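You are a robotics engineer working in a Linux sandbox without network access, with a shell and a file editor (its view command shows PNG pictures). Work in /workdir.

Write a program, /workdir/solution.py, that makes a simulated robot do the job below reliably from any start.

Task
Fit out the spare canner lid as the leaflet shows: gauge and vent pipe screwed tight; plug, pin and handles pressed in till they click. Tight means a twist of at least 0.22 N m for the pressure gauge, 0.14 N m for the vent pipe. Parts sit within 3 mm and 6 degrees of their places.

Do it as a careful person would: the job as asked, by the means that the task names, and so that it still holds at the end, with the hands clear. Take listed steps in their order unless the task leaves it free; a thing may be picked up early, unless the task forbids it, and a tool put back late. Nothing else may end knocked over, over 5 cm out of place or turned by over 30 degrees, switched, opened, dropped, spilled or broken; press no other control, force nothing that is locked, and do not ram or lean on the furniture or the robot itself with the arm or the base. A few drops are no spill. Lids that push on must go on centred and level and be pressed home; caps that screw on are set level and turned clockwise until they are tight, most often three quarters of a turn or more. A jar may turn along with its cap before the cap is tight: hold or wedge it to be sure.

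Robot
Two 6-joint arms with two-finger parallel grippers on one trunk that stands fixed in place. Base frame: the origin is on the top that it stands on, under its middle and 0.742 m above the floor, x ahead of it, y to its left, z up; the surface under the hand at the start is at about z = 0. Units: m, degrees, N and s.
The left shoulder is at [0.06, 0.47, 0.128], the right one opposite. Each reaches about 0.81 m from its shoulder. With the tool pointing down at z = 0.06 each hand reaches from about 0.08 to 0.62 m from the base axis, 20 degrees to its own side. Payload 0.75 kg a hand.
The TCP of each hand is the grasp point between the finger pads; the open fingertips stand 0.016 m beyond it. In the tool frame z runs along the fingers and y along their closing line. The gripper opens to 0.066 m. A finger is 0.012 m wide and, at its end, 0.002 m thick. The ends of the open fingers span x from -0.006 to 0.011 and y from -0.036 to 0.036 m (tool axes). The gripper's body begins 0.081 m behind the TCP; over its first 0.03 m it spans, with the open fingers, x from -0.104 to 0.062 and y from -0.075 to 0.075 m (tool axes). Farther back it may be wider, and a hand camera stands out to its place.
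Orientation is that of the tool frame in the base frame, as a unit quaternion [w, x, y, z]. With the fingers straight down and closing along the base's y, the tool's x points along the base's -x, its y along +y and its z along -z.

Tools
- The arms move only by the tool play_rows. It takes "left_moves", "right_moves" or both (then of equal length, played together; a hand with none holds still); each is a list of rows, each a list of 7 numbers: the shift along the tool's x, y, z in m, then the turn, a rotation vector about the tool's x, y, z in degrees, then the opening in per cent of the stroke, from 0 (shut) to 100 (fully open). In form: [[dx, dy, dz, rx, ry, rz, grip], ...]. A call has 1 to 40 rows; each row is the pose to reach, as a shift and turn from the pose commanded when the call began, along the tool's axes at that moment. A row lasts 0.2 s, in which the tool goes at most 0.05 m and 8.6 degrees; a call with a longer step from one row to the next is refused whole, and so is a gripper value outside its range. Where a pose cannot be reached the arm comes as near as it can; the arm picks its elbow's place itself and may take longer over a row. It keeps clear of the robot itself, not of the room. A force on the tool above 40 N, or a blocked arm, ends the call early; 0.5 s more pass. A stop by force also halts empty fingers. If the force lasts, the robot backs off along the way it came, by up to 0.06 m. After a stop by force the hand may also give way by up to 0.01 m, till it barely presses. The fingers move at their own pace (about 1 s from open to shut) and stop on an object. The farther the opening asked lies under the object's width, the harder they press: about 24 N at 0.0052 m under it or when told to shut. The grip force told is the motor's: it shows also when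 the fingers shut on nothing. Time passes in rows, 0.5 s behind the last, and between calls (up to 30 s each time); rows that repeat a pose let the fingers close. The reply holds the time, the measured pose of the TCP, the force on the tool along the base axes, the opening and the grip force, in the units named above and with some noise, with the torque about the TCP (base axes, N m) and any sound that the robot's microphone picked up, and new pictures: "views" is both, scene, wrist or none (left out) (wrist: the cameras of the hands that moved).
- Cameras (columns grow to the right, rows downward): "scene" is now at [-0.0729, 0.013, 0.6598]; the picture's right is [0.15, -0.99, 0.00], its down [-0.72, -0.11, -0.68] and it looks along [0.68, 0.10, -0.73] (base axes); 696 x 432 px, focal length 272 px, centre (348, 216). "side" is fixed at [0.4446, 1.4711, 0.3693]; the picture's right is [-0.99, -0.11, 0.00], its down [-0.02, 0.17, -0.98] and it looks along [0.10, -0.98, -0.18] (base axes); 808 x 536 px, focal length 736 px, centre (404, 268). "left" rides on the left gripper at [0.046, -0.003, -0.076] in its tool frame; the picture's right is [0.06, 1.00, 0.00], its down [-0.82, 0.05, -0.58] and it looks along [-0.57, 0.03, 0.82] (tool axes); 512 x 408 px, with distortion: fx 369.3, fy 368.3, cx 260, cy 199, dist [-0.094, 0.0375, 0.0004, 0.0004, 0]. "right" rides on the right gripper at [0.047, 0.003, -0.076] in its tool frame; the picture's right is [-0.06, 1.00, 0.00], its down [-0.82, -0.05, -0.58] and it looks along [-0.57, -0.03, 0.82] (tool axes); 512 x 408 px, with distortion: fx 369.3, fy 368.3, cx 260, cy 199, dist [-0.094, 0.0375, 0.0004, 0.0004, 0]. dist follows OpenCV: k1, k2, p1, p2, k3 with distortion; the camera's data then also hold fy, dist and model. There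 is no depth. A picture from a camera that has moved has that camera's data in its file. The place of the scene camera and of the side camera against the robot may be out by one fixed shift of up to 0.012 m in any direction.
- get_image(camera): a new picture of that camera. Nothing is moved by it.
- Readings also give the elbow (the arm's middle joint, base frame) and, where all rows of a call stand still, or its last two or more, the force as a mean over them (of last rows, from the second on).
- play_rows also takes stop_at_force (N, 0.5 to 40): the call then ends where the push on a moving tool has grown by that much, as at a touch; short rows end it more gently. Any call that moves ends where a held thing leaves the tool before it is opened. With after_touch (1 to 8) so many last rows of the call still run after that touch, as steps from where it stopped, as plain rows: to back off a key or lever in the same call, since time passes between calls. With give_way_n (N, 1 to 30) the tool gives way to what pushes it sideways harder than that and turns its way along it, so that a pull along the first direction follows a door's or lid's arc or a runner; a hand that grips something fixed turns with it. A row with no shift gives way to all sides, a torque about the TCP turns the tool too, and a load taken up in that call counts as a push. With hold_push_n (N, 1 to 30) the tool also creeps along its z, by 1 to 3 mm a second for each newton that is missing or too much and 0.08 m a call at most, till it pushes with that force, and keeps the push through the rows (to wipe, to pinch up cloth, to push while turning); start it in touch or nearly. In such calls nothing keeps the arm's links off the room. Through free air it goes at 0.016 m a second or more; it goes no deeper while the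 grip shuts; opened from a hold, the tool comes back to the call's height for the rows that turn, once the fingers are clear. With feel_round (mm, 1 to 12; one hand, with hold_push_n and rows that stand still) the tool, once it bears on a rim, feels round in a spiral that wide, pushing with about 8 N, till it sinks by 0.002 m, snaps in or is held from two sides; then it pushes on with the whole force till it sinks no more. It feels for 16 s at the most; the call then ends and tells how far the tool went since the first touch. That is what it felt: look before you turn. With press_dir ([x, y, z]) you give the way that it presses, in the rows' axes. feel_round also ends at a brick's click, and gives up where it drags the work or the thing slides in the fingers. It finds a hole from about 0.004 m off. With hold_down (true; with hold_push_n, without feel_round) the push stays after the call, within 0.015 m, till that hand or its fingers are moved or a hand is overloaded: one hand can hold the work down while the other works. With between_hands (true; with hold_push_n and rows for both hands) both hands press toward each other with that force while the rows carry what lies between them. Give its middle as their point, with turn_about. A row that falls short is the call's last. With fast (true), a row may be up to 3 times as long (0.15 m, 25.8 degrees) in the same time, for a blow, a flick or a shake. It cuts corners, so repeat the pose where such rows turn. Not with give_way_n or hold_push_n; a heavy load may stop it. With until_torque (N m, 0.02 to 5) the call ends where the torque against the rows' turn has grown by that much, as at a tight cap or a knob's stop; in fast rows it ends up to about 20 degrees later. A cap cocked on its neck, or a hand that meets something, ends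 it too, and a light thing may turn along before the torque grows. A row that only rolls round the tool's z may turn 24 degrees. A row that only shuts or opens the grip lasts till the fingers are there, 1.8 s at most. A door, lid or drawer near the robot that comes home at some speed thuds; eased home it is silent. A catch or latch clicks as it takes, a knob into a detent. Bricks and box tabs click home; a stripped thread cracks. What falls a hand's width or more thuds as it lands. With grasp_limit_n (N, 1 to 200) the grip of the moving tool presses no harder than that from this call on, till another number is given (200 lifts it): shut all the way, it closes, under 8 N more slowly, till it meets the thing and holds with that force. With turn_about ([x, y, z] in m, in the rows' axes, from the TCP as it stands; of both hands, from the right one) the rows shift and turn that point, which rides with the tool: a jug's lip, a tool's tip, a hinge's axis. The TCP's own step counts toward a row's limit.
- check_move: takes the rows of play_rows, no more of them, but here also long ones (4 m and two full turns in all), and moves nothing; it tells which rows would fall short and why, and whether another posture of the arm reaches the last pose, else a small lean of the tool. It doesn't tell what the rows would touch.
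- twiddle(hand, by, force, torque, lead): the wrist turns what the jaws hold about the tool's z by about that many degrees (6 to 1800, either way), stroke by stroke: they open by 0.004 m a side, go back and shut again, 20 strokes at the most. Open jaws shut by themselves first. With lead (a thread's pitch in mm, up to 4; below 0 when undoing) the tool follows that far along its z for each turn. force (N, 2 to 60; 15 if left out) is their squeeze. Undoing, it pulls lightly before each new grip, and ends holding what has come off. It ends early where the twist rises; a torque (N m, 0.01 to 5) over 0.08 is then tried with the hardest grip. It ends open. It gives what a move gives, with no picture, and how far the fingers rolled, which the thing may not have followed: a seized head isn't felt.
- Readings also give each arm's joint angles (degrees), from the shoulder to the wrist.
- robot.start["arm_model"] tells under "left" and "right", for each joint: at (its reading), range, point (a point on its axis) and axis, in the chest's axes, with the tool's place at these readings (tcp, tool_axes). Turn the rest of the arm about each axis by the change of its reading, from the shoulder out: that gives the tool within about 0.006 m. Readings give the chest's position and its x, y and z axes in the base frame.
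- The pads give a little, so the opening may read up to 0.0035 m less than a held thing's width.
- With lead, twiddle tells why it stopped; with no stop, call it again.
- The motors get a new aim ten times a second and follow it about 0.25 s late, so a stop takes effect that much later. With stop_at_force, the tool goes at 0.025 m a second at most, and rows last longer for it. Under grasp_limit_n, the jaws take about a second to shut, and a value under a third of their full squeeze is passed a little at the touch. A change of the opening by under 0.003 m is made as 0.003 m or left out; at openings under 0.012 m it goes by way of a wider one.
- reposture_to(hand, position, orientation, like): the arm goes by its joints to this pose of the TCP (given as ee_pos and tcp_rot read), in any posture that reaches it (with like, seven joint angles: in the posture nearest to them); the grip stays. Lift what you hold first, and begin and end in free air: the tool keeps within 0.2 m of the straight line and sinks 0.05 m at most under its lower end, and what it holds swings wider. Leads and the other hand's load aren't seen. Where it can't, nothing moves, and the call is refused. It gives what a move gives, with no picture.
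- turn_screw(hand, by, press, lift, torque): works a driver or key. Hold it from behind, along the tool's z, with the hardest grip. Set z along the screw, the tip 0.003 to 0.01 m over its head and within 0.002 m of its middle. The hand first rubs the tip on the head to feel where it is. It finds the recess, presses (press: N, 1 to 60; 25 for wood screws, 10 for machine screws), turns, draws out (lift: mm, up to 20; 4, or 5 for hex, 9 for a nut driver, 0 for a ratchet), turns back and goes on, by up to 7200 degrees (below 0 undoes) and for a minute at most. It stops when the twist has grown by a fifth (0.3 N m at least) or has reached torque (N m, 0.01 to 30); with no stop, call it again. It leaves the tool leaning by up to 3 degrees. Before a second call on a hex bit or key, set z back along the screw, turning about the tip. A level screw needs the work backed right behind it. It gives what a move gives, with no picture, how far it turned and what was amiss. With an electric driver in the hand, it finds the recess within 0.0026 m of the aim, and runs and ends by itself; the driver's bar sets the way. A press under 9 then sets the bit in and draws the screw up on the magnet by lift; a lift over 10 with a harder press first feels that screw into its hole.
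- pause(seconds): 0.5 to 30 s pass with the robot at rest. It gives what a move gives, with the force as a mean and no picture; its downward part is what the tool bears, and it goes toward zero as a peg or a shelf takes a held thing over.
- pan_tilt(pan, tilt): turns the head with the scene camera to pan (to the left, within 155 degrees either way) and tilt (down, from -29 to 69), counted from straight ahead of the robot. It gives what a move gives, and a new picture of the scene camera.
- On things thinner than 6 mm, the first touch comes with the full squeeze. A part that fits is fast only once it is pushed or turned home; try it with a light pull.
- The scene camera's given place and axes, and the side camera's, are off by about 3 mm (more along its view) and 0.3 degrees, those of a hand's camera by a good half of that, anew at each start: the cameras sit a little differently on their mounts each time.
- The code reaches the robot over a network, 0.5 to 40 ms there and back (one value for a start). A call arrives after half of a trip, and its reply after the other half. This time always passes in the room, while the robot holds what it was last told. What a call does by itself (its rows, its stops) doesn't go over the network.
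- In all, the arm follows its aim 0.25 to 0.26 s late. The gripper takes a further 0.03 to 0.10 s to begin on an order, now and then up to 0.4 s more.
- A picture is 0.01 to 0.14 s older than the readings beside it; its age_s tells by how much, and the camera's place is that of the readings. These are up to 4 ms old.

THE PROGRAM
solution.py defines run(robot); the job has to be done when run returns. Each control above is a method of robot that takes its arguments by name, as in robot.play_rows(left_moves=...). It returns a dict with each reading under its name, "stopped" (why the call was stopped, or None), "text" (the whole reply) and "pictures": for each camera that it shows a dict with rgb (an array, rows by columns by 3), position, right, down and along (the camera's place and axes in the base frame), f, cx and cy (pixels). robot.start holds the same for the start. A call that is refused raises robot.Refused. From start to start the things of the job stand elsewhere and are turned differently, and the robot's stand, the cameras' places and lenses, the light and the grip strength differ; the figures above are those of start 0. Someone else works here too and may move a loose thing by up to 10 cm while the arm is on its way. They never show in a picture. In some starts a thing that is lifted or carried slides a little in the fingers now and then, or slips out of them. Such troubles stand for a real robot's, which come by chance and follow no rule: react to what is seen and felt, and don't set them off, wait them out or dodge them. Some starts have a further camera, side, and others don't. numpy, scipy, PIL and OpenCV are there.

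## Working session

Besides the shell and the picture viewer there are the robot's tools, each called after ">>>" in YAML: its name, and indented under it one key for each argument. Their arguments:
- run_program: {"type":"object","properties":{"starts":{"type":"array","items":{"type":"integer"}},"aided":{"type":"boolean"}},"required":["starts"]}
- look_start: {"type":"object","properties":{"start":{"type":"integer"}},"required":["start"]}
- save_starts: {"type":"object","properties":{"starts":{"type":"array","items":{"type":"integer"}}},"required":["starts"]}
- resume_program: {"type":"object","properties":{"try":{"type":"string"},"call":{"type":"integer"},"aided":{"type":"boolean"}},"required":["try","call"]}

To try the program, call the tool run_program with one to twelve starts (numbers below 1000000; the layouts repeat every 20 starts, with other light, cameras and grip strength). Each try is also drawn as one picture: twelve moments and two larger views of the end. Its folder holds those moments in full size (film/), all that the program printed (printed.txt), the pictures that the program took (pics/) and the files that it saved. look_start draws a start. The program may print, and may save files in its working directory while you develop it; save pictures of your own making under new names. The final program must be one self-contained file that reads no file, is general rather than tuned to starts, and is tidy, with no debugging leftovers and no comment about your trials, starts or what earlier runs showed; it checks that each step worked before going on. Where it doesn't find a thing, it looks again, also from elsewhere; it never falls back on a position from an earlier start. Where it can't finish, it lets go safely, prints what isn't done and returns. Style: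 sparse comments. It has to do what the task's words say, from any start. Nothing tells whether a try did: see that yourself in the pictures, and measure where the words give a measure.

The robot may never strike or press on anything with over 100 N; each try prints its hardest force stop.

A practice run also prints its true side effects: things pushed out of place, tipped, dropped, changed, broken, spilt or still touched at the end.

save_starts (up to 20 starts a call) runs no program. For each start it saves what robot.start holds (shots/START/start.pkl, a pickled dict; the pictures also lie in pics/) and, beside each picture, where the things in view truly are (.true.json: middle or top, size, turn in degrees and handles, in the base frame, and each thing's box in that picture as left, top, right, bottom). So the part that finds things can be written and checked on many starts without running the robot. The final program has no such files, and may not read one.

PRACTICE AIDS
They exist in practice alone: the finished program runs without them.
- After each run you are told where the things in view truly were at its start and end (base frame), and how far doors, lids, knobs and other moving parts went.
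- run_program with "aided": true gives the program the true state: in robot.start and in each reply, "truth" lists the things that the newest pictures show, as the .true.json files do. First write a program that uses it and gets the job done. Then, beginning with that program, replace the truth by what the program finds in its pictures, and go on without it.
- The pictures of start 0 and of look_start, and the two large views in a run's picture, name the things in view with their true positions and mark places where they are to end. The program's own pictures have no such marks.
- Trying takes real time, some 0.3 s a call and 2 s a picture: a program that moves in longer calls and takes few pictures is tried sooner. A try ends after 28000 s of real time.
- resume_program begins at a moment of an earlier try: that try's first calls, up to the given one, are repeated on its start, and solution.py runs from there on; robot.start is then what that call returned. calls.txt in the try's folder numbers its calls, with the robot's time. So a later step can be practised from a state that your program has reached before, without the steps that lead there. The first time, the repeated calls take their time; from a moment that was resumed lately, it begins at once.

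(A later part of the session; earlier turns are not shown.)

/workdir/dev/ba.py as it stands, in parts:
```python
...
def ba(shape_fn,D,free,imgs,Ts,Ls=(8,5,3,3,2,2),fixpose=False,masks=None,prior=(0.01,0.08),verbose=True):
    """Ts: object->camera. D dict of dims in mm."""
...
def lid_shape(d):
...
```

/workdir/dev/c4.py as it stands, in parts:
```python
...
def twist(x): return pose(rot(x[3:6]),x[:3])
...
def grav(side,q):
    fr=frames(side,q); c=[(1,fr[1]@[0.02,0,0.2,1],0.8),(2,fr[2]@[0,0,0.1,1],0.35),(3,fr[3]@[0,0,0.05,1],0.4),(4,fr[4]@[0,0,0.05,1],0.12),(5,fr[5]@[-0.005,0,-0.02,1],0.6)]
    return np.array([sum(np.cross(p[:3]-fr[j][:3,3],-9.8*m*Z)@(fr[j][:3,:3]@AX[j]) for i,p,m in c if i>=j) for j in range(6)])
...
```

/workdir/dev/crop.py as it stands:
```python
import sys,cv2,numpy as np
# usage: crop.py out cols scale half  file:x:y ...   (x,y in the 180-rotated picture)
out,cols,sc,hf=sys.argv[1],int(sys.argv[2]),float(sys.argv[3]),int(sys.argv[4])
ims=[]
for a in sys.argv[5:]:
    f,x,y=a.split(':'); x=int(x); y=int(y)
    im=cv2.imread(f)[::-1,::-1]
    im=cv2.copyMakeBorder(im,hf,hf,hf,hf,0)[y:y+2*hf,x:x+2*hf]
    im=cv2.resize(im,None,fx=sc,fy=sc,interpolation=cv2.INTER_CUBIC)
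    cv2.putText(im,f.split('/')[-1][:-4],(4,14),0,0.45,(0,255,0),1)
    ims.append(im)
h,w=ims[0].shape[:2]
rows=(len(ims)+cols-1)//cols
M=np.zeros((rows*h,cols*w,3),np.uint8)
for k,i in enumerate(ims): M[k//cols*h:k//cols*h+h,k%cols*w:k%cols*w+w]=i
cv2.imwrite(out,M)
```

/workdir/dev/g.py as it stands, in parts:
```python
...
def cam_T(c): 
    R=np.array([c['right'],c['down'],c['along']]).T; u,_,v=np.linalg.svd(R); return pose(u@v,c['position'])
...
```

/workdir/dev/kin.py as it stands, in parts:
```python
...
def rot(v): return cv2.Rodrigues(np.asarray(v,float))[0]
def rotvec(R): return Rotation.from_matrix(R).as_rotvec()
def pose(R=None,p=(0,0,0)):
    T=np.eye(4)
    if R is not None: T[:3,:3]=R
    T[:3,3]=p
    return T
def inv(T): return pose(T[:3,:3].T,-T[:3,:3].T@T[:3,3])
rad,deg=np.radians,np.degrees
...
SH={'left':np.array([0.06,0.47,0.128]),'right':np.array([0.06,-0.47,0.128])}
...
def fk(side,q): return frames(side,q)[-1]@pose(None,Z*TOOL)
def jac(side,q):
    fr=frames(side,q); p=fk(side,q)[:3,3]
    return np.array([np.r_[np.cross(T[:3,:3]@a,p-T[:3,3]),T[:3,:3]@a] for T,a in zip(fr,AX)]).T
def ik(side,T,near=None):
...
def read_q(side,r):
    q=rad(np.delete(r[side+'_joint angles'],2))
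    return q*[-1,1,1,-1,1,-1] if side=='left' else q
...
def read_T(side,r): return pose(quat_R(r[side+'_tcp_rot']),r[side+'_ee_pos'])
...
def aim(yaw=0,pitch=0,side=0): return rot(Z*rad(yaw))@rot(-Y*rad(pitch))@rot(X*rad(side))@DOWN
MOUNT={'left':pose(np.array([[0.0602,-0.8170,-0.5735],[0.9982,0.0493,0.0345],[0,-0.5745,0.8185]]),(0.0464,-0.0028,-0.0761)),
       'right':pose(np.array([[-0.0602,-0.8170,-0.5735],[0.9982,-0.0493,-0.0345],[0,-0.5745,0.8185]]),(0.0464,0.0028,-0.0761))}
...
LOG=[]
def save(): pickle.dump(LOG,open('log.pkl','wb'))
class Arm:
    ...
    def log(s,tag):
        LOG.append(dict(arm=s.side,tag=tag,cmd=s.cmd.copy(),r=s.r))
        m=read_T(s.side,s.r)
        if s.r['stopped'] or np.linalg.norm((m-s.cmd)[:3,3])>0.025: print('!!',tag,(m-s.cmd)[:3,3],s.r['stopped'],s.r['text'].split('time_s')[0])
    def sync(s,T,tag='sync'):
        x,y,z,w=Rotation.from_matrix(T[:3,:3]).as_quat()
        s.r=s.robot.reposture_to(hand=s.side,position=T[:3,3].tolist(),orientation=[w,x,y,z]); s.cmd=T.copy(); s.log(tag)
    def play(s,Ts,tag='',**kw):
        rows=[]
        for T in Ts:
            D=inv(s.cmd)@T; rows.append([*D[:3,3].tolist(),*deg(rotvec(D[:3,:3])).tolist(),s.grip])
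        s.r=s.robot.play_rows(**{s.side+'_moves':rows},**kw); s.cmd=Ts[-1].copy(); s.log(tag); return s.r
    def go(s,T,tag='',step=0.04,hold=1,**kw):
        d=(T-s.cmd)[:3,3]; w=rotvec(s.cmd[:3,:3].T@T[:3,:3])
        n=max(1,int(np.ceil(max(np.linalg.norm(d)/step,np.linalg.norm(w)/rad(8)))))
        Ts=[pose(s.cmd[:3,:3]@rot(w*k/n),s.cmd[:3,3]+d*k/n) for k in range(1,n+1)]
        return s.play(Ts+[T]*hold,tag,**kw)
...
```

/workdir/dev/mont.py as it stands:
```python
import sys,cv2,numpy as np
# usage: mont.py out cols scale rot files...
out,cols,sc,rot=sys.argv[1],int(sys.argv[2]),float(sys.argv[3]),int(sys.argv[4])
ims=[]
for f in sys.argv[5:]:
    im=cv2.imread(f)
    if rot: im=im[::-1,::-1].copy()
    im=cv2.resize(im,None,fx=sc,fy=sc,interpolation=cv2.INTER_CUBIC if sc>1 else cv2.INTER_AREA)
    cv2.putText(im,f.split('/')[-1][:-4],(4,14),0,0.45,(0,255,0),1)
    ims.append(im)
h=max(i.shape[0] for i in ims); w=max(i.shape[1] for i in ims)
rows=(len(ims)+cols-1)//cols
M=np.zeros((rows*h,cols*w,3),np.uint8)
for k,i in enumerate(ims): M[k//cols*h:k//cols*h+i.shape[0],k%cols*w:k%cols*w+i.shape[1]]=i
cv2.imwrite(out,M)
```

View /workdir/view/a.png

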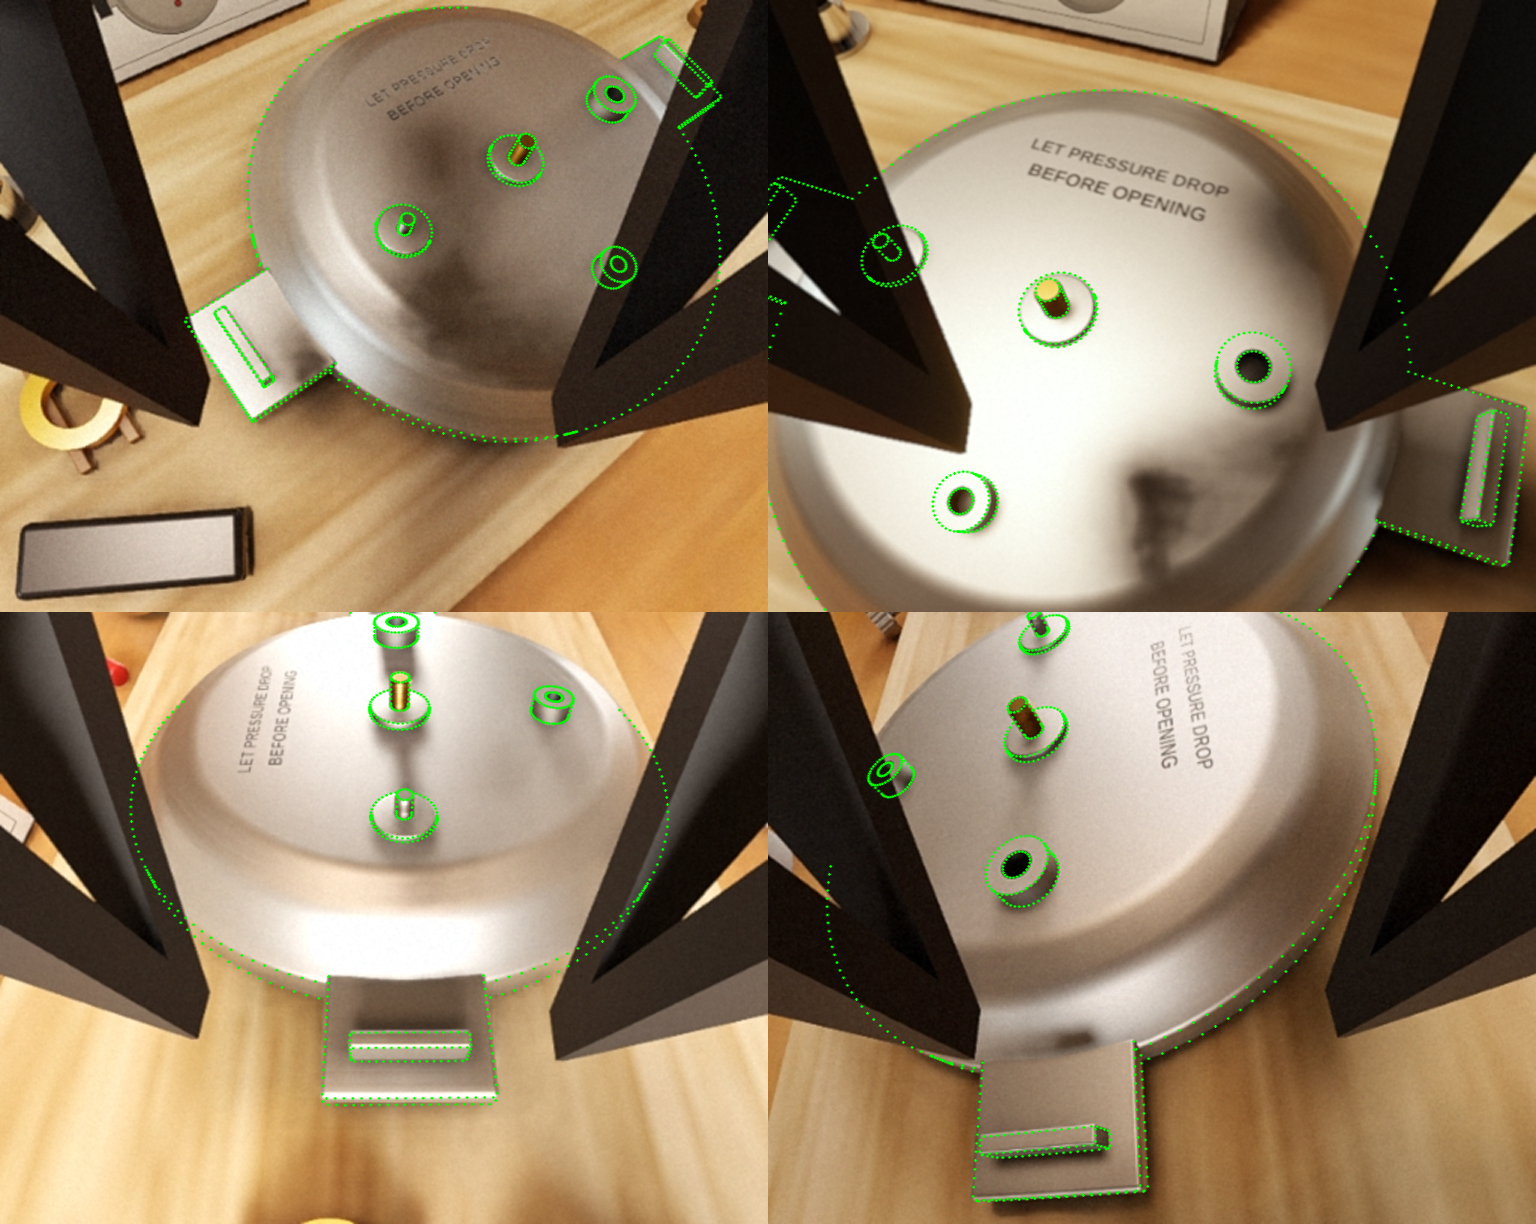

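```bash
cd /workdir; cat > dev/c6.py <<'E'
exec(open('dev/c4.py').read().split("for run in")[0])
G=[]
for run in ('005_start0','005_start1'):
  for side in SH:
    W=[v for v in V if v['run']==run and v['side']==side and v['q']>0.45]
    prev=None
    for v in W:
        v['qr']=ik(side,v['T0']@inv(MOUNT[side])); v['g']=grav(side,v['qr']); qc=ik(side,v['cmd']); v['w']=qc-v['qr']
        v['Tc']=pose(None,v['lid'])@inv(v['T']); v['d']=(v['Tc'][2,3]-0.05)/-v['Tc'][2,2]
    G.append(W)
def res(x,use):
    r=[]; sh=x[:24]
    for gi,W in enumerate(G):
        y=x[24+15*gi:39+15*gi]; side=W[0]['side']
        for v in W:
            dq=y[:6]+use[0]*sh[:6]*v['g']+use[1]*sh[6:12]*np.tanh(v['w']/rad(0.1))*[1,0,0,1,0,1]+use[2]*sh[12:18]*np.tanh(v['g']/0.01)
            T=pose(None,use[4]*y[12:15])@fk(side,v['qr']+dq)@twist(y[6:12])@MOUNT[side]@pose(None,Z*use[3]*sh[18]*v['d'])
            E=T@inv(v['Tc']); p=v['Tc']@[0,0,v['d'],1]
            r+=list(((E@p)-p)[:3]*1000)+list(deg(rotvec(E[:3,:3]))*2)
    n=len(r)
    for gi in range(4):
        y=x[24+15*gi:39+15*gi]; r+=list(y[:6]/0.1)+list(y[6:9]/0.005)+list(y[9:12]/0.01)+list(y[12:]/0.01)
    res.n=n
    return np.r_[r,sh/0.05]
for use in ((0,0,0,0,0),(0,0,0,1,0),(1,0,0,1,0),(0,0,0,1,1),(1,1,1,1,1)):
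    s=least_squares(res,np.zeros(84),args=(use,),loss='soft_l1',max_nfev=8); r=s.fun[:res.n].reshape(-1,6); x=s.x
    print(use,'rms mm',r[:,:3].std(0).round(2),'deg',(r[:,3:].std(0)/2).round(2),'scale',x[18].round(4),'sag',deg(x[:6]).round(2),'play',deg(x[6:12]).round(2),deg(x[12:18]).round(2))
    print('   mounts',[(x[30+15*g:33+15*g]*1000).round(1) for g in range(4)],[(x[36+15*g:39+15*g]*1000).round(1) for g in range(4)] if use[4] else '')
E
time python3 dev/c6.py | sed 's/  */ /g;s/array//g'
cat dev/kin.py > solution.py; cat >> solution.py <<'E'

def run(robot):
    A={s:Arm(robot,s) for s in SH}
    LOG.append(dict(arm=None,tag='start',r=robot.start))
    park={'left':pose(aim(-20),(0.3,0.42,0.28)),'right':pose(aim(20),(0.3,-0.42,0.28))}
    for s in A: A[s].sync(park[s])
    a=A['left']; s='left'
    T0=pose(aim(-70,-10),(0.235,0.03,0.125)); a.go(T0,'go'); q0=ik(s,T0); B=rot(Z*q0[0])
    def pz(t=0.5): a.r=robot.pause(seconds=t); a.log('pause')
    for k in range(2): pz(1)
    for j,st in ((0,0.2),(3,0.3),(4,0.25),(5,0.4),(1,0.5),(2,0.5)):
        for k in [1,2,3,4,3,2,1,0,-1,-2,-1,0]:
            a.play([fk(s,q0+rad(st*k)*np.eye(6)[j])],'j%d'%j,views='wrist')
    a.go(pose(aim(-20,-10),(0.3,0.3,0.2))); A['right'].go(pose(aim(50,50),(0.26,0.03,0.2)))
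    b=A['right']
    T=pose(aim(-30,0),(0.33,0.16,0.17))
    for yaw,g in ((-30,100),(-30,50),(-30,0),(-120,100),(-120,0),(-75,40),(-75,0)):
        a.grip=g; a.go(pose(aim(yaw,0),T[:3,3]),'fing',hold=6,views='wrist')
        b.r=robot.get_image(camera='right'); LOG.append(dict(arm='right',tag='obs',cmd=b.cmd,r=b.r))
    print(b.r.keys())
    save()
E
```

```text
(0, 0, 0, 0, 0) rms mm [2.51 2.87 2.52] deg [0.69 0.7 1.03] scale 0.0 sag [0. 0. 0. 0. 0. 0.] play [0. 0. 0. 0. 0. 0.] [0. 0. 0. 0. 0. 0.]
 mounts [([ 2.5, 5.3, -5.8]), ([ 2.3, -2.7, -4.3]), ([ 2.1, 1.1, -4.6]), ([ 1.9, 1.4, -1.3])] 
(0, 0, 0, 1, 0) rms mm [2.51 2.93 2.51] deg [0.69 0.7 1.03] scale -0.0041 sag [0. 0. 0. 0. 0. 0.] play [0. 0. 0. 0. 0. 0.] [0. 0. 0. 0. 0. 0.]
 mounts [([ 2. , 5.5, -4.9]), ([ 1.8, -2.8, -3.7]), ([ 1.6, 1.1, -3.9]), ([ 1.4, 1.5, -0.5])] 
(1, 0, 0, 1, 0) rms mm [2.42 2.91 2.54] deg [0.62 0.72 1.06] scale -0.0048 sag [ 0. -0.07 0.21 -0.06 -0.09 -0. ] play [-0. -0. -0. 0. -0. 0.] [-0. 0. 0. 0. 0. -0.]
 mounts [([-0.2, 5.4, -6.2]), ([ 0.7, -2.8, -3.4]), ([ 0.7, 0.9, -3.7]), ([ 0.6, 0.9, -0.1])] 
(0, 0, 0, 1, 1) rms mm [3.29 2.84 3.46] deg [1. 0.95 1.84] scale -0.0017 sag [0. 0. 0. 0. 0. 0.] play [0. 0. 0. 0. 0. 0.] [0. 0. 0. 0. 0. 0.]
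 mounts [([ 0.5, 5.4, -0.8]), ([ 1.7, -1.6, -0.8]), ([ 0.7, -0.5, -0.9]), ([ 0.7, 0.8, -3. ])] [([4.3, 3.1, 4. ]), ([-3.6, -4.4, 0.3]), ([1.7, 5.5, 5.2]), ([-6. , 5.6, -0.5])]
(1, 1, 1, 1, 1) rms mm [3.12 2.73 3.44] deg [1.12 1.03 2.03] scale -0.0021 sag [ 0. -0.06 0.2 0. 0. -0. ] play [-0.01 -0. -0. 0.08 0. -0.04] [ 0. -0.02 0.06 -0.06 -0.01 -0.08]
 mounts [([ 0.5, 3.8, -2. ]), ([ 1.8, -1.1, -1. ]), ([ 0.6, -0.6, -1.4]), ([-0.7, -0. , -2.9])] [([2.4, 2.6, 2.2]), ([-2.4, -2.9, 0.4]), ([1.9, 3.8, 4.9]), ([-3.9, 7.4, 0.3])]
real	0m29.208s
user	0m31.192s
sys	0m0.126s
```

>>> run_program:
  starts: [1]
  aided: true

```text
start 1: the program ran to its end; ended at 89 s after 93 calls; force stops 0; side effects: none; picture: runs/007_start1/film.png
truly, at the start (base frame, m): gauge washer middle [0.345, -0.315, 0.022], turned -90.0 degrees; regulator weight middle [0.303, 0.379, 0.025], turned 18.0 degrees; weight ring middle [0.27, 0.23, 0.024], turned -90.0 degrees; weight ring middle [0.27, 0.315, 0.024], turned -90.0 degrees; pressure gauge middle [0.428, -0.237, 0.02], turned 81.0 degrees; vent pipe middle [0.086, 0.245, 0.015], turned -151.0 degrees; safety plug middle [0.277, -0.356, 0.022], turned 57.0 degrees; lock pin middle [0.441, -0.128, 0.008], turned 53.0 degrees; lid handle middle [0.181, 0.266, 0.023], turned -131.0 degrees; lid handle middle [0.109, -0.342, 0.023], turned -130.0 degrees; spare canner lid middle [0.245, -0.005, 0.042], turned -90.0 degrees; canner board middle [0.255, -0.005, 0.016], turned -90.0 degrees; canner leaflet middle [0.536, 0.225, 0.133], turned -89.0 degrees
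truly, at the end (base frame, m): gauge washer middle [0.345, -0.315, 0.022], turned -90.0 degrees; regulator weight middle [0.303, 0.379, 0.025], turned 18.0 degrees; weight ring middle [0.27, 0.23, 0.024], turned -90.0 degrees; weight ring middle [0.27, 0.315, 0.024], turned -90.0 degrees; pressure gauge middle [0.428, -0.237, 0.02], turned 81.0 degrees; vent pipe middle [0.086, 0.245, 0.015], turned -151.0 degrees; safety plug middle [0.277, -0.356, 0.022], turned 57.0 degrees; lock pin middle [0.441, -0.128, 0.008], turned 53.0 degrees; lid handle middle [0.181, 0.266, 0.023], turned -131.0 degrees; lid handle middle [0.109, -0.342, 0.023], turned -130.0 degrees; spare canner lid middle [0.245, -0.005, 0.042], turned -90.0 degrees; canner board middle [0.255, -0.005, 0.016], turned -90.0 degrees; canner leaflet middle [0.536, 0.225, 0.133], turned -89.0 degrees; press leaflet middle [0.454, 0.325, -0.184], turned -90.0 degrees
dict_keys(['stopped', 'text', 'taken', 'truth', 'pictures'])
```

```bash
cd /workdir; sed -i "s/,loss='soft_l1',max_nfev=8/,method='lm',max_nfev=600/" dev/c6.py; python3 dev/c6.py | sed 's/  */ /g;s/array//g'
cat > dev/c7.py <<'E'
import sys; sys.path.insert(0,'dev')
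from c3 import *
from kin import ik,fk,MOUNT,rad,deg,read_T,jac
D=dict(R=135,zr=26,zt=53,zc=56.4,rc=14,rs=4.2,yv=72,zv=55.3,rv=13,rvs=3,zvt=65.5,yp=72,zp=61.6,rp=12,hp=5.35,xn=72,zn=61.6,rn=9,hn=3.9,t0=21,t1=28.2,tx=29,ry=160.4,rx=19.6,rw=2.65,r1=40.2)
sh=lid_shape({k:v/1000 for k,v in D.items()})
log=pickle.load(open('runs/007_start1/log.pkl','rb')); side='left'; lid=np.array([0.245,-0.005,0])
off=rad([1.5,-0.2,-0.1,-1.8,2.0,2.7]); Mt=twist(np.r_[0.0012,0.0023,-0.0031,rad([.4,-.2,0])])@MOUNT[side]
E=[e for e in log if e['tag'][0]=='j']; qc0=ik(side,E[-1]['cmd']); last=None; ref=None
for e in E:
    c=e['r']['pictures'][side]; q=ik(side,cam_T(c)@inv(MOUNT[side])); T=inv(fk(side,q+off)@Mt)@pose(None,lid)
    _,(T2,)=ba(lambda d:sh,{},[],[c['rgb']],[T],Ls=(6,4,3,2,2),verbose=False)
    p=inv(T)@[0,0,0.16,1]; d=(T2@p-T@p)[:3]*1000; w=deg(rotvec(T2[:3,:3]@T[:3,:3].T))
    j=int(e['tag'][1]); 
    if e['tag']!=last: print('\n'+e['tag'],end=' '); last=e['tag']
    print('%.1f/%.2f(%.2f,%.2f|%.1f)'%(deg(ik(side,e['cmd'])-qc0)[j],deg(q-qc0)[j],d[0],d[1],w[2]),end=' ')
E
python3 dev/c7.py; python3 dev/mont.py view/a.png 4 0.75 1 $(ls runs/007_start1/pics/*_right.png | tail -7) $(ls runs/007_start1/pics/*_left.png | tail -5)
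```

```text
(0, 0, 0, 0, 0) rms mm [0.63 0.85 0.82] deg [0.27 0.28 0.19] scale 0.0 sag [0. 0. 0. 0. 0. 0.] play [0. 0. 0. 0. 0. 0.] [0. 0. 0. 0. 0. 0.]
 mounts [([ 0.1, 1. , -3.1]), ([-0.3, -0.4, -2.1]), ([ 1.2, 2.3, -3.2]), ([ 0.9, 2. , -3.2])] 
(0, 0, 0, 1, 0) rms mm [0.62 0.84 0.83] deg [0.27 0.28 0.19] scale -0.0036 sag [0. 0. 0. 0. 0. 0.] play [0. 0. 0. 0. 0. 0.] [0. 0. 0. 0. 0. 0.]
 mounts [([-0.4, 1.1, -2.4]), ([-0.8, -0.4, -1.4]), ([ 0.8, 2.3, -2.6]), ([ 0.4, 1.9, -2.6])] 
(1, 0, 0, 1, 0) rms mm [0.62 0.84 0.82] deg [0.27 0.28 0.19] scale -0.0042 sag [ 0. -0.02 -0.05 0.22 0.04 -0.22] play [0. 0. 0. 0. 0. 0.] [0. 0. 0. 0. 0. 0.]
 mounts [([-0.5, 1. , -2. ]), ([-0.9, -0.5, -1.2]), ([ 0.7, 2.3, -2.3]), ([ 0.3, 1.9, -2.2])] 
(0, 0, 0, 1, 1) rms mm [0.31 0.37 0.58] deg [0.22 0.23 0.14] scale -0.0037 sag [0. 0. 0. 0. 0. 0.] play [0. 0. 0. 0. 0. 0.] [0. 0. 0. 0. 0. 0.]
 mounts [([ 0.5, 0.1, -2.3]), ([-0.5, 0.2, -2.2]), ([ 0.5, 0.1, -3.6]), ([-0.3, 1.7, -1.7])] [([6.3, 0.1, 1.5]), ([ 4.3, -1.8, -0.1]), ([ 9.2, 3.1, -3.7]), ([-7. , -2.8, -0.5])]
(1, 1, 1, 1, 1) rms mm [0.3 0.35 0.57] deg [0.22 0.23 0.14] scale -0.0041 sag [ 0. -0.01 -0. 0.02 -0.03 0.01] play [ 0. 0. 0. -0.02 0. -0.04] [ 0. -0.04 0. 0.01 -0. -0.01]
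 mounts [([ 0.4, 0.1, -1.9]), ([-0.6, 0.2, -1.9]), ([ 0.4, 0.2, -3.3]), ([-0.4, 1.7, -1.3])] [([6.3, 0.2, 1.7]), ([ 4.4, -2.1, 0.6]), ([ 9.1, 3.3, -3.1]), ([-7.1, -2.8, 0. ])]Traceback (most recent call last):
  File "/workdir/dev/c7.py", line 8, in <module>
    E=[e for e in log if e['tag'][0]=='j']; qc0=ik(side,E[-1]['cmd']); last=None; ref=None
                         ~~~~~~~~^^^
IndexError: string index out of range
```

View /workdir/view/a.png

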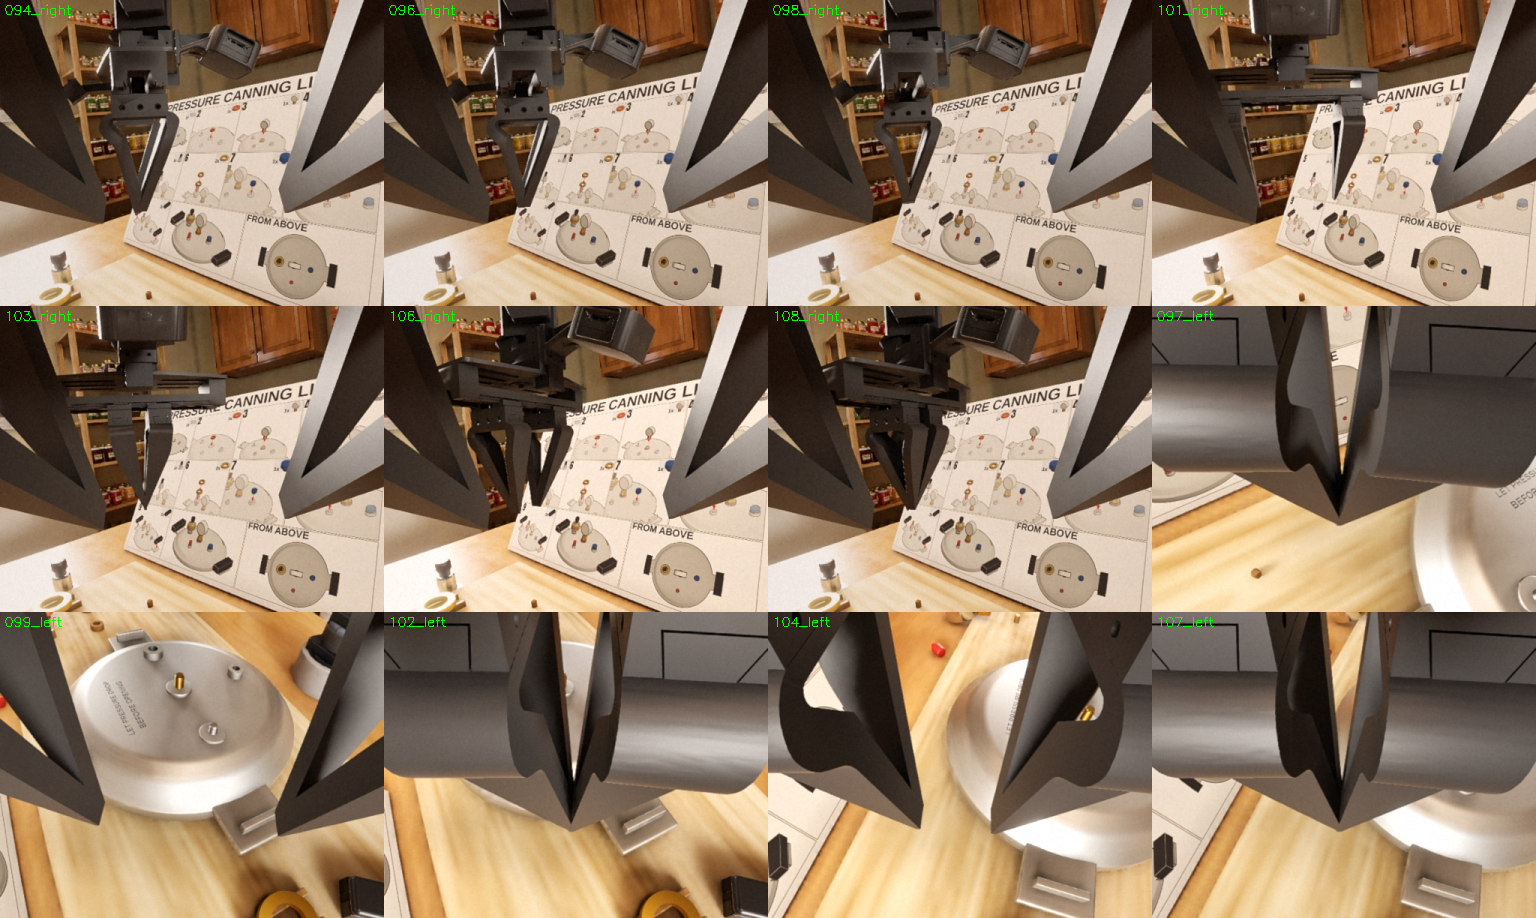

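```bash
cd /workdir; sed -i "s/e\['tag'\]\[0\]=='j'/e['tag'][:1]=='j'/" dev/c7.py; python3 dev/c7.py
python3 dev/crop.py view/a.png 3 2.5 100 runs/007_start1/pics/094_right.png:200:195 runs/007_start1/pics/101_right.png:200:180 runs/007_start1/pics/103_right.png:200:190
```

```text
j0 0.2/-0.23(2.13,-0.06|-0.0) 0.4/-0.07(2.40,-0.17|-0.2) 0.6/0.26(2.30,-0.19|-0.1) 0.8/0.49(2.05,-0.32|-0.1) 0.6/0.49(1.92,-0.40|-0.1) 0.4/0.50(2.00,-0.13|-0.1) 0.2/0.49(2.02,-0.06|-0.1) 0.0/0.44(1.87,-0.25|-0.1) -0.2/0.23(1.91,-0.30|-0.1) -0.4/-0.29(1.98,-0.06|-0.0) -0.2/-0.33(1.94,-0.33|-0.0) 0.0/-0.32(1.97,-0.38|0.0) 
j3 0.3/0.12(2.09,-0.17|-0.1) 0.6/0.31(2.09,-0.31|-0.1) 0.9/0.67(2.42,-0.20|-0.1) 1.2/1.00(2.13,-0.35|-0.1) 0.9/1.02(1.96,-0.37|-0.1) 0.6/0.85(1.94,-0.39|-0.1) 0.3/0.71(2.05,-0.15|-0.0) 0.0/0.03(2.00,-0.28|-0.0) -0.3/-0.00(2.07,-0.26|-0.0) -0.6/-0.64(1.91,-0.07|-0.1) -0.3/-0.36(2.04,-0.26|-0.0) 0.0/-0.17(2.07,-0.78|-0.1) 
j4 0.2/0.24(1.93,-0.44|-0.1) 0.5/0.49(1.97,-0.42|-0.1) 0.8/0.50(1.98,-0.42|-0.1) 1.0/0.64(1.92,-0.89|-0.0) 0.8/0.89(2.05,-0.27|-0.1) 0.5/0.75(2.31,0.60|-0.0) 0.2/0.44(2.08,-0.27|-0.1) 0.0/0.08(2.25,0.88|-0.0) -0.2/-0.00(2.17,-0.17|-0.0) -0.5/0.02(2.12,-0.13|-0.0) -0.2/0.01(2.07,-0.15|-0.0) 0.0/-0.22(2.03,-0.34|-0.1) 
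j5 0.4/0.04(2.04,-0.57|-0.1) 0.8/0.37(2.08,-0.42|-0.0) 1.2/0.86(2.08,-0.13|0.1) 1.6/1.37(1.82,-0.34|0.0) 1.2/1.39(1.83,-0.24|-0.0) 0.8/1.39(1.85,-0.29|-0.0) 0.4/0.84(2.15,-0.44|-0.1) 0.0/0.34(1.78,-0.26|-0.1) -0.4/-0.18(2.30,0.00|-0.1) -0.8/-0.19(2.20,-0.01|-0.1) -0.4/-0.19(2.16,0.04|-0.1) 0.0/-0.19(2.21,0.01|-0.0) 
j1 0.5/0.85(2.10,-0.53|-0.1) 1.0/1.43(2.16,-0.30|-0.1) 1.5/1.58(2.15,-0.03|-0.1) 2.0/2.29(2.05,-0.20|-0.0) 1.5/2.31(2.21,0.52|-0.0) 1.0/2.26(2.01,-0.23|-0.0) 0.5/2.26(2.18,0.33|-0.0) 0.0/1.87(1.98,-0.23|-0.1) -0.5/1.15(2.19,-0.04|-0.0) -1.0/0.54(1.60,1.44|-0.0) -0.5/0.38(2.20,-0.26|-0.0) 0.0/0.51(2.06,-0.18|-0.0) 
j2 0.5/0.57(2.04,-0.71|-0.1) 1.0/1.11(2.04,-0.31|-0.1) 1.5/1.87(2.11,-0.09|-0.1) 2.0/1.96(1.81,-0.44|-0.1) 1.5/1.86(2.02,0.06|-0.1) 1.0/1.53(2.08,-0.16|-0.1) 0.5/1.25(2.09,-0.27|-0.1) 0.0/0.78(2.00,-0.11|-0.0) -0.5/0.26(2.20,0.47|-0.0) -1.0/-0.06(2.10,0.01|-0.0) -0.5/-0.22(2.03,-0.54|-0.1) 0.0/0.35(2.11,-0.61|-0.0) 
```

View /workdir/view/a.png

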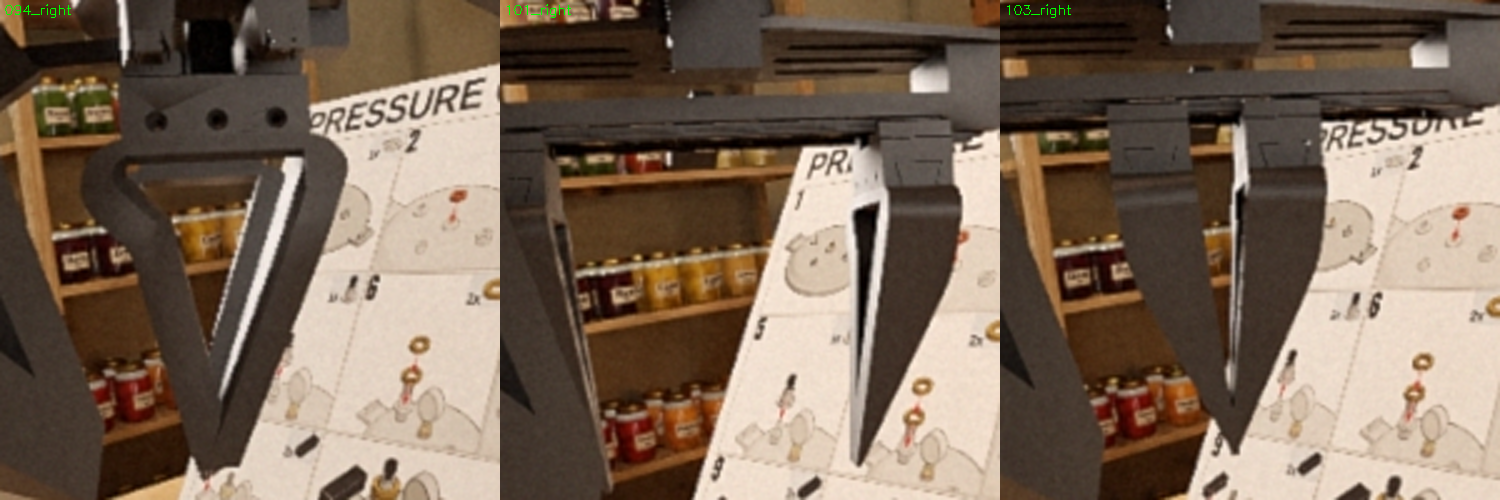

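```bash
cd /workdir; cat dev/kin.py > solution.py; cat >> solution.py <<'E'

def run(robot):
    A={s:Arm(robot,s) for s in SH}
    LOG.append(dict(arm=None,tag='start',r=robot.start))
    park={'left':pose(aim(-20),(0.3,0.42,0.28)),'right':pose(aim(20),(0.3,-0.42,0.28))}
    for s in A: A[s].sync(park[s])
    a=A['left']; s='left'
    T0=pose(aim(-70,0),(0.29,0.03,0.115)); a.go(T0,'go'); q0=ik(s,T0); B=rot(Z*q0[0]); print(deg(q0))
    for ax,st in ((1,0.0005),(0,0.001),(2,0.001)):
        for k in list(range(1,17))+list(range(15,-1,-1)):
            a.play([pose(None,B[:,ax]*st*k)@T0],'ax%d'%ax)
    rng=np.random.default_rng(0)
    band=rad([.35,.75,.4,.25,.3,.35])
    for amp in (0,1.3,2.2):
      for rep in range(3):
        G=pose(None,rng.uniform(-.01,.01,3))@T0; a.go(G); qc=ik(s,G); qg=qc.copy(); o=[]
        for it in range(6):
            Ts=[fk(s,qc+band*amp*(1-k/7)*(-1)**k) for k in range(7) for _ in range(2)] if amp else []
            a.play(Ts+[fk(s,qc)],'d%g'%amp)
            m=read_T(s,a.r); o.append(((m-G)[:3,3]@B*1000).round(1)); qc=qc+(qg-ik(s,m))*0.9
        print(amp,*o)
    save()
E
cat > dev/f1.py <<'E'
import sys; sys.path.insert(0,'dev')
from kin import *
log=pickle.load(open(sys.argv[1]+'/log.pkl','rb')); side='left'
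E=[e for e in log if e['arm']==side][1:]
T0=E[0]['cmd']; q0=ik(side,T0); B=rot(Z*q0[0])
for ax in (1,0,2):
    W=[e for e in E if e['tag']=='ax%d'%ax]
    M=np.array([(read_T(side,e['r'])-T0)[:3,3]@B*1000 for e in W]); Q=np.array([deg(read_q(side,e['r'])-ik(side,e['cmd'])) for e in W])
    print('axis',ax)
    for k in range(3): print(' p',' '.join('%.1f'%v for v in M[:,k]))
    for k in ((0,3) if ax==1 else (1,2,4)): print(' q',' '.join('%.1f'%v for v in Q[:,k]))
E
```

```text
(no output)
```

>>> run_program:
  starts: [1]
  aided: true

```text
start 1: the program ran to its end; ended at 227 s after 162 calls; force stops 0; side effects: none; picture: runs/008_start1/film.png
truly, at the start (base frame, m): gauge washer middle [0.345, -0.315, 0.022], turned -90.0 degrees; regulator weight middle [0.303, 0.379, 0.025], turned 18.0 degrees; weight ring middle [0.27, 0.23, 0.024], turned -90.0 degrees; weight ring middle [0.27, 0.315, 0.024], turned -90.0 degrees; pressure gauge middle [0.428, -0.237, 0.02], turned 81.0 degrees; vent pipe middle [0.086, 0.245, 0.015], turned -151.0 degrees; safety plug middle [0.277, -0.356, 0.022], turned 57.0 degrees; lock pin middle [0.441, -0.128, 0.008], turned 53.0 degrees; lid handle middle [0.181, 0.266, 0.023], turned -131.0 degrees; lid handle middle [0.109, -0.342, 0.023], turned -130.0 degrees; spare canner lid middle [0.245, -0.005, 0.042], turned -90.0 degrees; canner board middle [0.255, -0.005, 0.016], turned -90.0 degrees; canner leaflet middle [0.536, 0.225, 0.133], turned -89.0 degrees
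truly, at the end (base frame, m): gauge washer middle [0.345, -0.315, 0.022], turned -90.0 degrees; regulator weight middle [0.303, 0.379, 0.025], turned 18.0 degrees; weight ring middle [0.27, 0.23, 0.024], turned -90.0 degrees; weight ring middle [0.27, 0.315, 0.024], turned -90.0 degrees; pressure gauge middle [0.428, -0.237, 0.02], turned 81.0 degrees; vent pipe middle [0.086, 0.245, 0.015], turned -151.0 degrees; safety plug middle [0.277, -0.356, 0.022], turned 57.0 degrees; lock pin middle [0.441, -0.128, 0.008], turned 53.0 degrees; lid handle middle [0.181, 0.266, 0.023], turned -131.0 degrees; lid handle middle [0.109, -0.342, 0.023], turned -130.0 degrees; spare canner lid middle [0.245, -0.005, 0.042], turned -90.0 degrees; canner board middle [0.255, -0.005, 0.016], turned -90.0 degrees; canner leaflet middle [0.536, 0.225, 0.133], turned -89.0 degrees
[-62.4027  29.5842  69.0068   0.      81.409    7.5973]
0 [-4.5  0.5 -8. ] [-1.2 -0.1 -3.6] [ 1.6  0.4 -2.6] [ 0.9  0.  -2.7] [-0.8 -0.1 -2.5] [-1.1 -0.4 -2.2]
0 [ -0.5   1.7 -18.6] [-1.   0.6 -2.5] [-3.2  0.3 -2.2] [-1.8  0.1  0. ] [ 0.8 -0.8  4.4] [ 2.6 -2.2  4.5]
0 [-4.4 -2.4 -8.4] [ 0.6 -0.9 -2.8] [ 2.6  0.6 -2.9] [ 1.2  1.  -4.5] [-0.1  0.9 -1.9] [-1.   0.6  0.2]
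1.3 [ -4.1  -0.7 -13.9] [-0.7  1.2 -1.4] [ 1.3 -0.9  0.7] [-0.5  2.4  1. ] [-1.  -3.4  0.9] [ 0.5  0.1 -0.3]
1.3 [ -3.2  -1.7 -15.2] [-0.9  3.3  2.9] [ 0.4 -1.1 -2.8] [-0.1 -0.7  1.8] [ 0.4  0.1 -2.3] [ 0.8  0.2 -2.7]
1.3 [ -2.7   0.9 -12.8] [-2.4  0.7 -1.3] [ 1.7 -0.7  1.4] [-0.6 -0.8 -1.2] [ 1.   0.1 -1.1] [-1.   0.7 -0.2]
2.2 [ -2.6   2.7 -13.3] [ 0.3 -1.1 -2.7] [-2.7 -1.3  1.2] [ 1.9 -1.4 -0.2] [-0.8  2.6  2.3] [ 1.   0.3 -2.6]
2.2 [ -2.5   1.7 -14.8] [-0.5 -1.5  1.2] [-0.6 -0.3 -1.8] [-1.4  1.1  3.6] [ 2.6 -1.9 -1.9] [ 0.3  1.3 -2.6]
2.2 [ -4.4   1.6 -12. ] [ 2.2 -0.9 -4. ] [-1.2 -1.1 -0.1] [ 0.4  1.1 -0.6] [ 0.2 -1.  -0.8] [-1.2  0.4  1.4]
```

```bash
cd /workdir; python3 dev/f1.py $(ls -d runs/*_start1 | tail -1) | sed 's/  */ /g'
```

```text
axis 1
 p -4.4 -4.2 -4.0 -4.0 -4.2 -4.0 -3.8 -3.8 -3.6 -3.4 -3.5 -3.4 -3.4 -3.4 -3.7 -3.4 -3.2 -3.1 -3.0 -3.0 -2.8 -2.8 -2.8 -2.8 -2.8 -2.8 -2.4 -2.4 -1.7 -2.0 -2.1 -1.9
 p -2.1 -1.5 -1.0 -0.5 0.2 1.1 1.5 2.0 2.9 2.9 3.3 3.7 3.9 3.9 5.4 6.1 6.1 6.1 6.1 6.2 6.0 6.0 6.0 5.7 5.7 5.5 4.2 4.2 4.1 3.9 3.8 2.6
 p -10.7 -10.7 -10.7 -10.5 -10.4 -10.2 -10.1 -9.8 -9.3 -9.3 -9.2 -9.4 -9.4 -9.4 -9.3 -8.4 -8.4 -8.4 -8.4 -8.4 -8.4 -8.5 -8.5 -8.5 -8.6 -8.6 -8.7 -8.7 -8.6 -8.7 -8.7 -8.8
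 q -0.3 -0.3 -0.3 -0.2 -0.3 -0.2 -0.2 -0.2 -0.1 -0.2 -0.2 -0.2 -0.2 -0.3 -0.2 -0.2 -0.2 -0.1 -0.0 0.0 0.1 0.1 0.2 0.2 0.2 0.3 0.2 0.3 0.2 0.3 0.3 0.3
 q -0.0 -0.0 -0.0 -0.1 -0.1 -0.1 -0.1 -0.1 -0.1 -0.1 -0.1 -0.1 -0.1 -0.1 -0.1 -0.0 -0.0 -0.0 -0.0 -0.0 -0.0 0.1 0.1 0.1 0.1 0.1 0.1 0.1 0.1 0.1 0.1 0.1
axis 0
 p -2.1 -2.3 -0.8 -0.6 1.1 2.1 2.7 4.0 4.8 6.3 6.8 7.9 8.6 9.8 11.2 12.5 12.6 12.9 11.6 11.2 9.4 8.2 7.2 7.1 5.1 3.7 2.9 2.9 2.8 0.8 -0.2 -1.0
 p 2.6 2.5 2.7 2.6 1.7 1.7 1.7 1.8 1.7 1.7 1.8 1.4 1.6 1.7 1.6 1.6 1.6 1.5 1.2 1.1 1.3 1.2 1.1 1.0 1.1 1.1 0.8 0.8 0.9 1.1 0.9 0.9
 p -8.8 -9.1 -9.8 -9.8 -9.5 -8.6 -8.9 -9.3 -9.0 -9.5 -9.3 -9.0 -9.3 -9.0 -8.5 -9.5 -9.5 -9.5 -12.1 -13.4 -16.5 -18.1 -18.4 -18.4 -18.1 -18.2 -17.9 -17.9 -17.8 -17.8 -17.4 -16.8
 q 0.6 0.5 0.7 0.4 0.5 0.5 0.5 0.5 0.5 0.6 0.5 0.5 0.5 0.3 0.5 0.6 0.8 1.0 1.3 1.5 1.7 2.0 2.0 2.2 2.0 1.9 1.9 2.1 2.4 2.1 2.1 2.0
 q 0.7 1.0 0.8 1.2 1.0 0.8 1.0 1.0 0.9 0.9 0.9 0.9 1.1 1.1 0.9 0.8 0.4 -0.0 0.1 -0.0 0.2 0.1 0.1 -0.3 0.2 0.2 0.3 -0.0 -0.4 -0.1 -0.1 -0.2
 q 0.0 -0.0 0.0 -0.1 -0.1 0.1 0.0 -0.0 0.1 0.0 0.1 0.1 -0.0 -0.0 0.1 0.1 0.2 0.3 0.2 0.2 0.1 0.1 0.2 0.4 0.1 0.1 0.0 0.2 0.3 0.2 0.2 0.4
axis 2
 p -0.9 -1.5 -2.4 -2.4 -3.2 -3.5 -3.5 -4.3 -4.6 -4.7 -4.7 -4.6 -4.7 -3.4 -3.5 -3.3 -3.2 -2.9 -2.5 -1.1 -1.1 -0.5 -1.3 -1.2 -0.7 -2.0 -1.7 -1.3 -1.8 -1.6 -1.6 -1.8
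 p 0.9 0.9 0.9 0.9 0.8 0.7 0.7 0.8 0.7 0.7 0.8 0.7 0.8 0.6 0.6 0.6 0.6 0.6 0.8 0.6 0.6 0.6 0.7 0.7 0.7 0.6 0.6 0.6 0.6 0.6 0.7 0.4
 p -16.8 -16.6 -16.5 -16.3 -15.1 -14.8 -14.6 -13.8 -13.3 -12.2 -11.3 -11.0 -9.8 -7.0 -6.7 -4.3 -4.0 -3.8 -3.7 -3.8 -3.8 -4.1 -5.9 -5.9 -5.9 -8.7 -9.2 -9.4 -11.2 -11.2 -12.4 -13.2
 q 2.0 2.1 2.1 2.0 2.0 2.0 2.0 2.0 2.0 1.9 1.9 2.0 1.9 1.9 1.9 2.0 1.9 1.8 1.8 1.8 1.7 1.7 1.7 1.7 1.6 1.6 1.5 1.4 1.4 1.4 1.3 1.3
 q 0.0 0.2 0.3 0.4 0.5 0.6 0.8 0.9 1.0 1.0 1.1 1.2 1.3 0.8 1.0 0.7 0.6 0.4 0.2 0.0 -0.0 -0.2 0.1 -0.1 -0.2 0.2 0.2 0.2 0.3 0.3 0.3 0.4
 q 0.1 0.1 0.2 0.0 0.1 0.1 -0.1 -0.1 -0.1 -0.0 -0.1 -0.2 -0.2 -0.0 -0.2 0.0 0.3 0.4 0.4 0.2 0.4 0.3 0.2 0.3 0.3 0.3 0.1 0.1 -0.0 0.0 0.0 -0.0
```

```bash
cd /workdir; cat > dev/f2.py <<'E'
exec(open('dev/c4.py').read().split("for run in")[0])
for run in ('005_start0','005_start1'):
  log=pickle.load(open(f'runs/{run}/log.pkl','rb'))
  for side in SH:
    E=[e for e in log if e['arm']==side]; D=[]
    for p,e in zip(E,E[1:]):
        if e['tag']!='cal': continue
        q=ik(side,cam_T(e['r']['pictures'][side])@inv(MOUNT[side])) if 0 else None
        c=e['r']['pictures'][side]; q=ik(side,pose(np.array([c['right'],c['down'],c['along']]).T,c['position'])@inv(MOUNT[side]))
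        qc=ik(side,e['cmd']); A,B=p['cmd'],e['cmd']
        Tb=pose(B[:3,:3]@rot(-0.12*rotvec(A[:3,:3].T@B[:3,:3])),B[:3,3]-0.12*(B-A)[:3,3]); dq=qc-ik(side,Tb)
        D.append((deg(qc-q),grav(side,q),deg(dq),np.r_[e['r'][side+'_contact_force'],e['r'][side+'_wrist_torque']],jac(side,q)))
    e,g,dq,F,J=map(np.array,zip(*D)); s=''; W=np.zeros_like(e)
    for j in range(6):
        ok=np.abs(dq[:,j])>0.5
        A=np.c_[g[:,j],np.sign(dq[:,j])]; x=np.linalg.lstsq(A[ok],e[ok,j],rcond=None)[0]; W[:,j]=e[:,j]-A[:,0]*x[0]
        s+=' j%d sag %.3f band %.2f (%.2f)'%(j,x[0],x[1],(A@x-e[:,j])[ok].std())
    print(run[-1],side[0],s)
    K=np.array([43,265,227,10.4,37,10.4]); tau=rad(W)*K
    F1=np.array([np.linalg.lstsq(j[:3].T,t,rcond=None)[0] for j,t in zip(J,tau)]); F2=np.array([np.linalg.solve(j.T,t) for j,t in zip(J,tau)])
    for nm,P in (('lsq',F1),('full',F2)): print('   ',nm,[(round(np.corrcoef(P[:,k],F[:,k])[0,1],2),round(np.polyfit(P[:,k],F[:,k],1)[0],2)) for k in range(P.shape[1])])
E
python3 dev/f2.py | sed 's/np.float64//g'; python3 dev/mont.py view/a.png 2 1 0 shots/10/pics/000_scene.png shots/10/pics/000_side.png
```

```text
0 l  j0 sag 0.000 band 0.24 (0.14) j1 sag -0.161 band 0.65 (0.38) j2 sag -0.103 band 0.46 (0.38) j3 sag -0.617 band 0.22 (0.11) j4 sag -0.400 band 0.01 (0.26) j5 sag -7.157 band 0.31 (0.20)
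    lsq [((-0.84), (-0.54)), ((-0.83), (-0.54)), ((0.3), (0.1))]
    full [((-0.85), (-0.2)), ((-0.84), (-0.18)), ((-0.73), (-0.18)), ((-0.23), (-0.0)), ((-0.33), (-0.01)), ((-0.2), (-0.01))]
0 r  j0 sag 0.000 band 0.17 (0.19) j1 sag -0.162 band 0.59 (0.26) j2 sag -0.142 band 0.51 (0.38) j3 sag -0.558 band 0.17 (0.11) j4 sag -0.657 band 0.09 (0.24) j5 sag -4.638 band 0.36 (0.22)
    lsq [((-0.84), (-0.49)), ((-0.8), (-0.6)), ((0.48), (0.17))]
    full [((-0.87), (-0.21)), ((-0.81), (-0.23)), ((-0.67), (-0.17)), ((-0.35), (-0.01)), ((-0.61), (-0.01)), ((-0.1), (-0.01))]
1 l  j0 sag 0.000 band 0.27 (0.21) j1 sag -0.115 band 0.52 (0.22) j2 sag -0.114 band 0.36 (0.35) j3 sag -0.588 band 0.17 (0.14) j4 sag -1.478 band -0.06 (0.22) j5 sag -15.716 band 0.35 (0.24)
    lsq [((-0.85), (-0.6)), ((-0.85), (-0.65)), ((0.68), (0.18))]
    full [((-0.89), (-0.28)), ((-0.84), (-0.21)), ((-0.2), (-0.05)), ((-0.31), (-0.0)), ((-0.47), (-0.01)), ((-0.37), (-0.03))]
1 r  j0 sag 0.000 band 0.21 (0.18) j1 sag -0.172 band 0.55 (0.28) j2 sag -0.058 band 0.50 (0.29) j3 sag -1.090 band 0.14 (0.11) j4 sag 0.880 band 0.19 (0.27) j5 sag -6.999 band 0.37 (0.17)
    lsq [((-0.83), (-0.61)), ((-0.88), (-0.59)), ((0.15), (0.05))]
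    full [((-0.86), (-0.29)), ((-0.86), (-0.2)), ((-0.82), (-0.24)), ((-0.6), (-0.01)), ((-0.54), (-0.02)), ((-0.39), (-0.03))]
```

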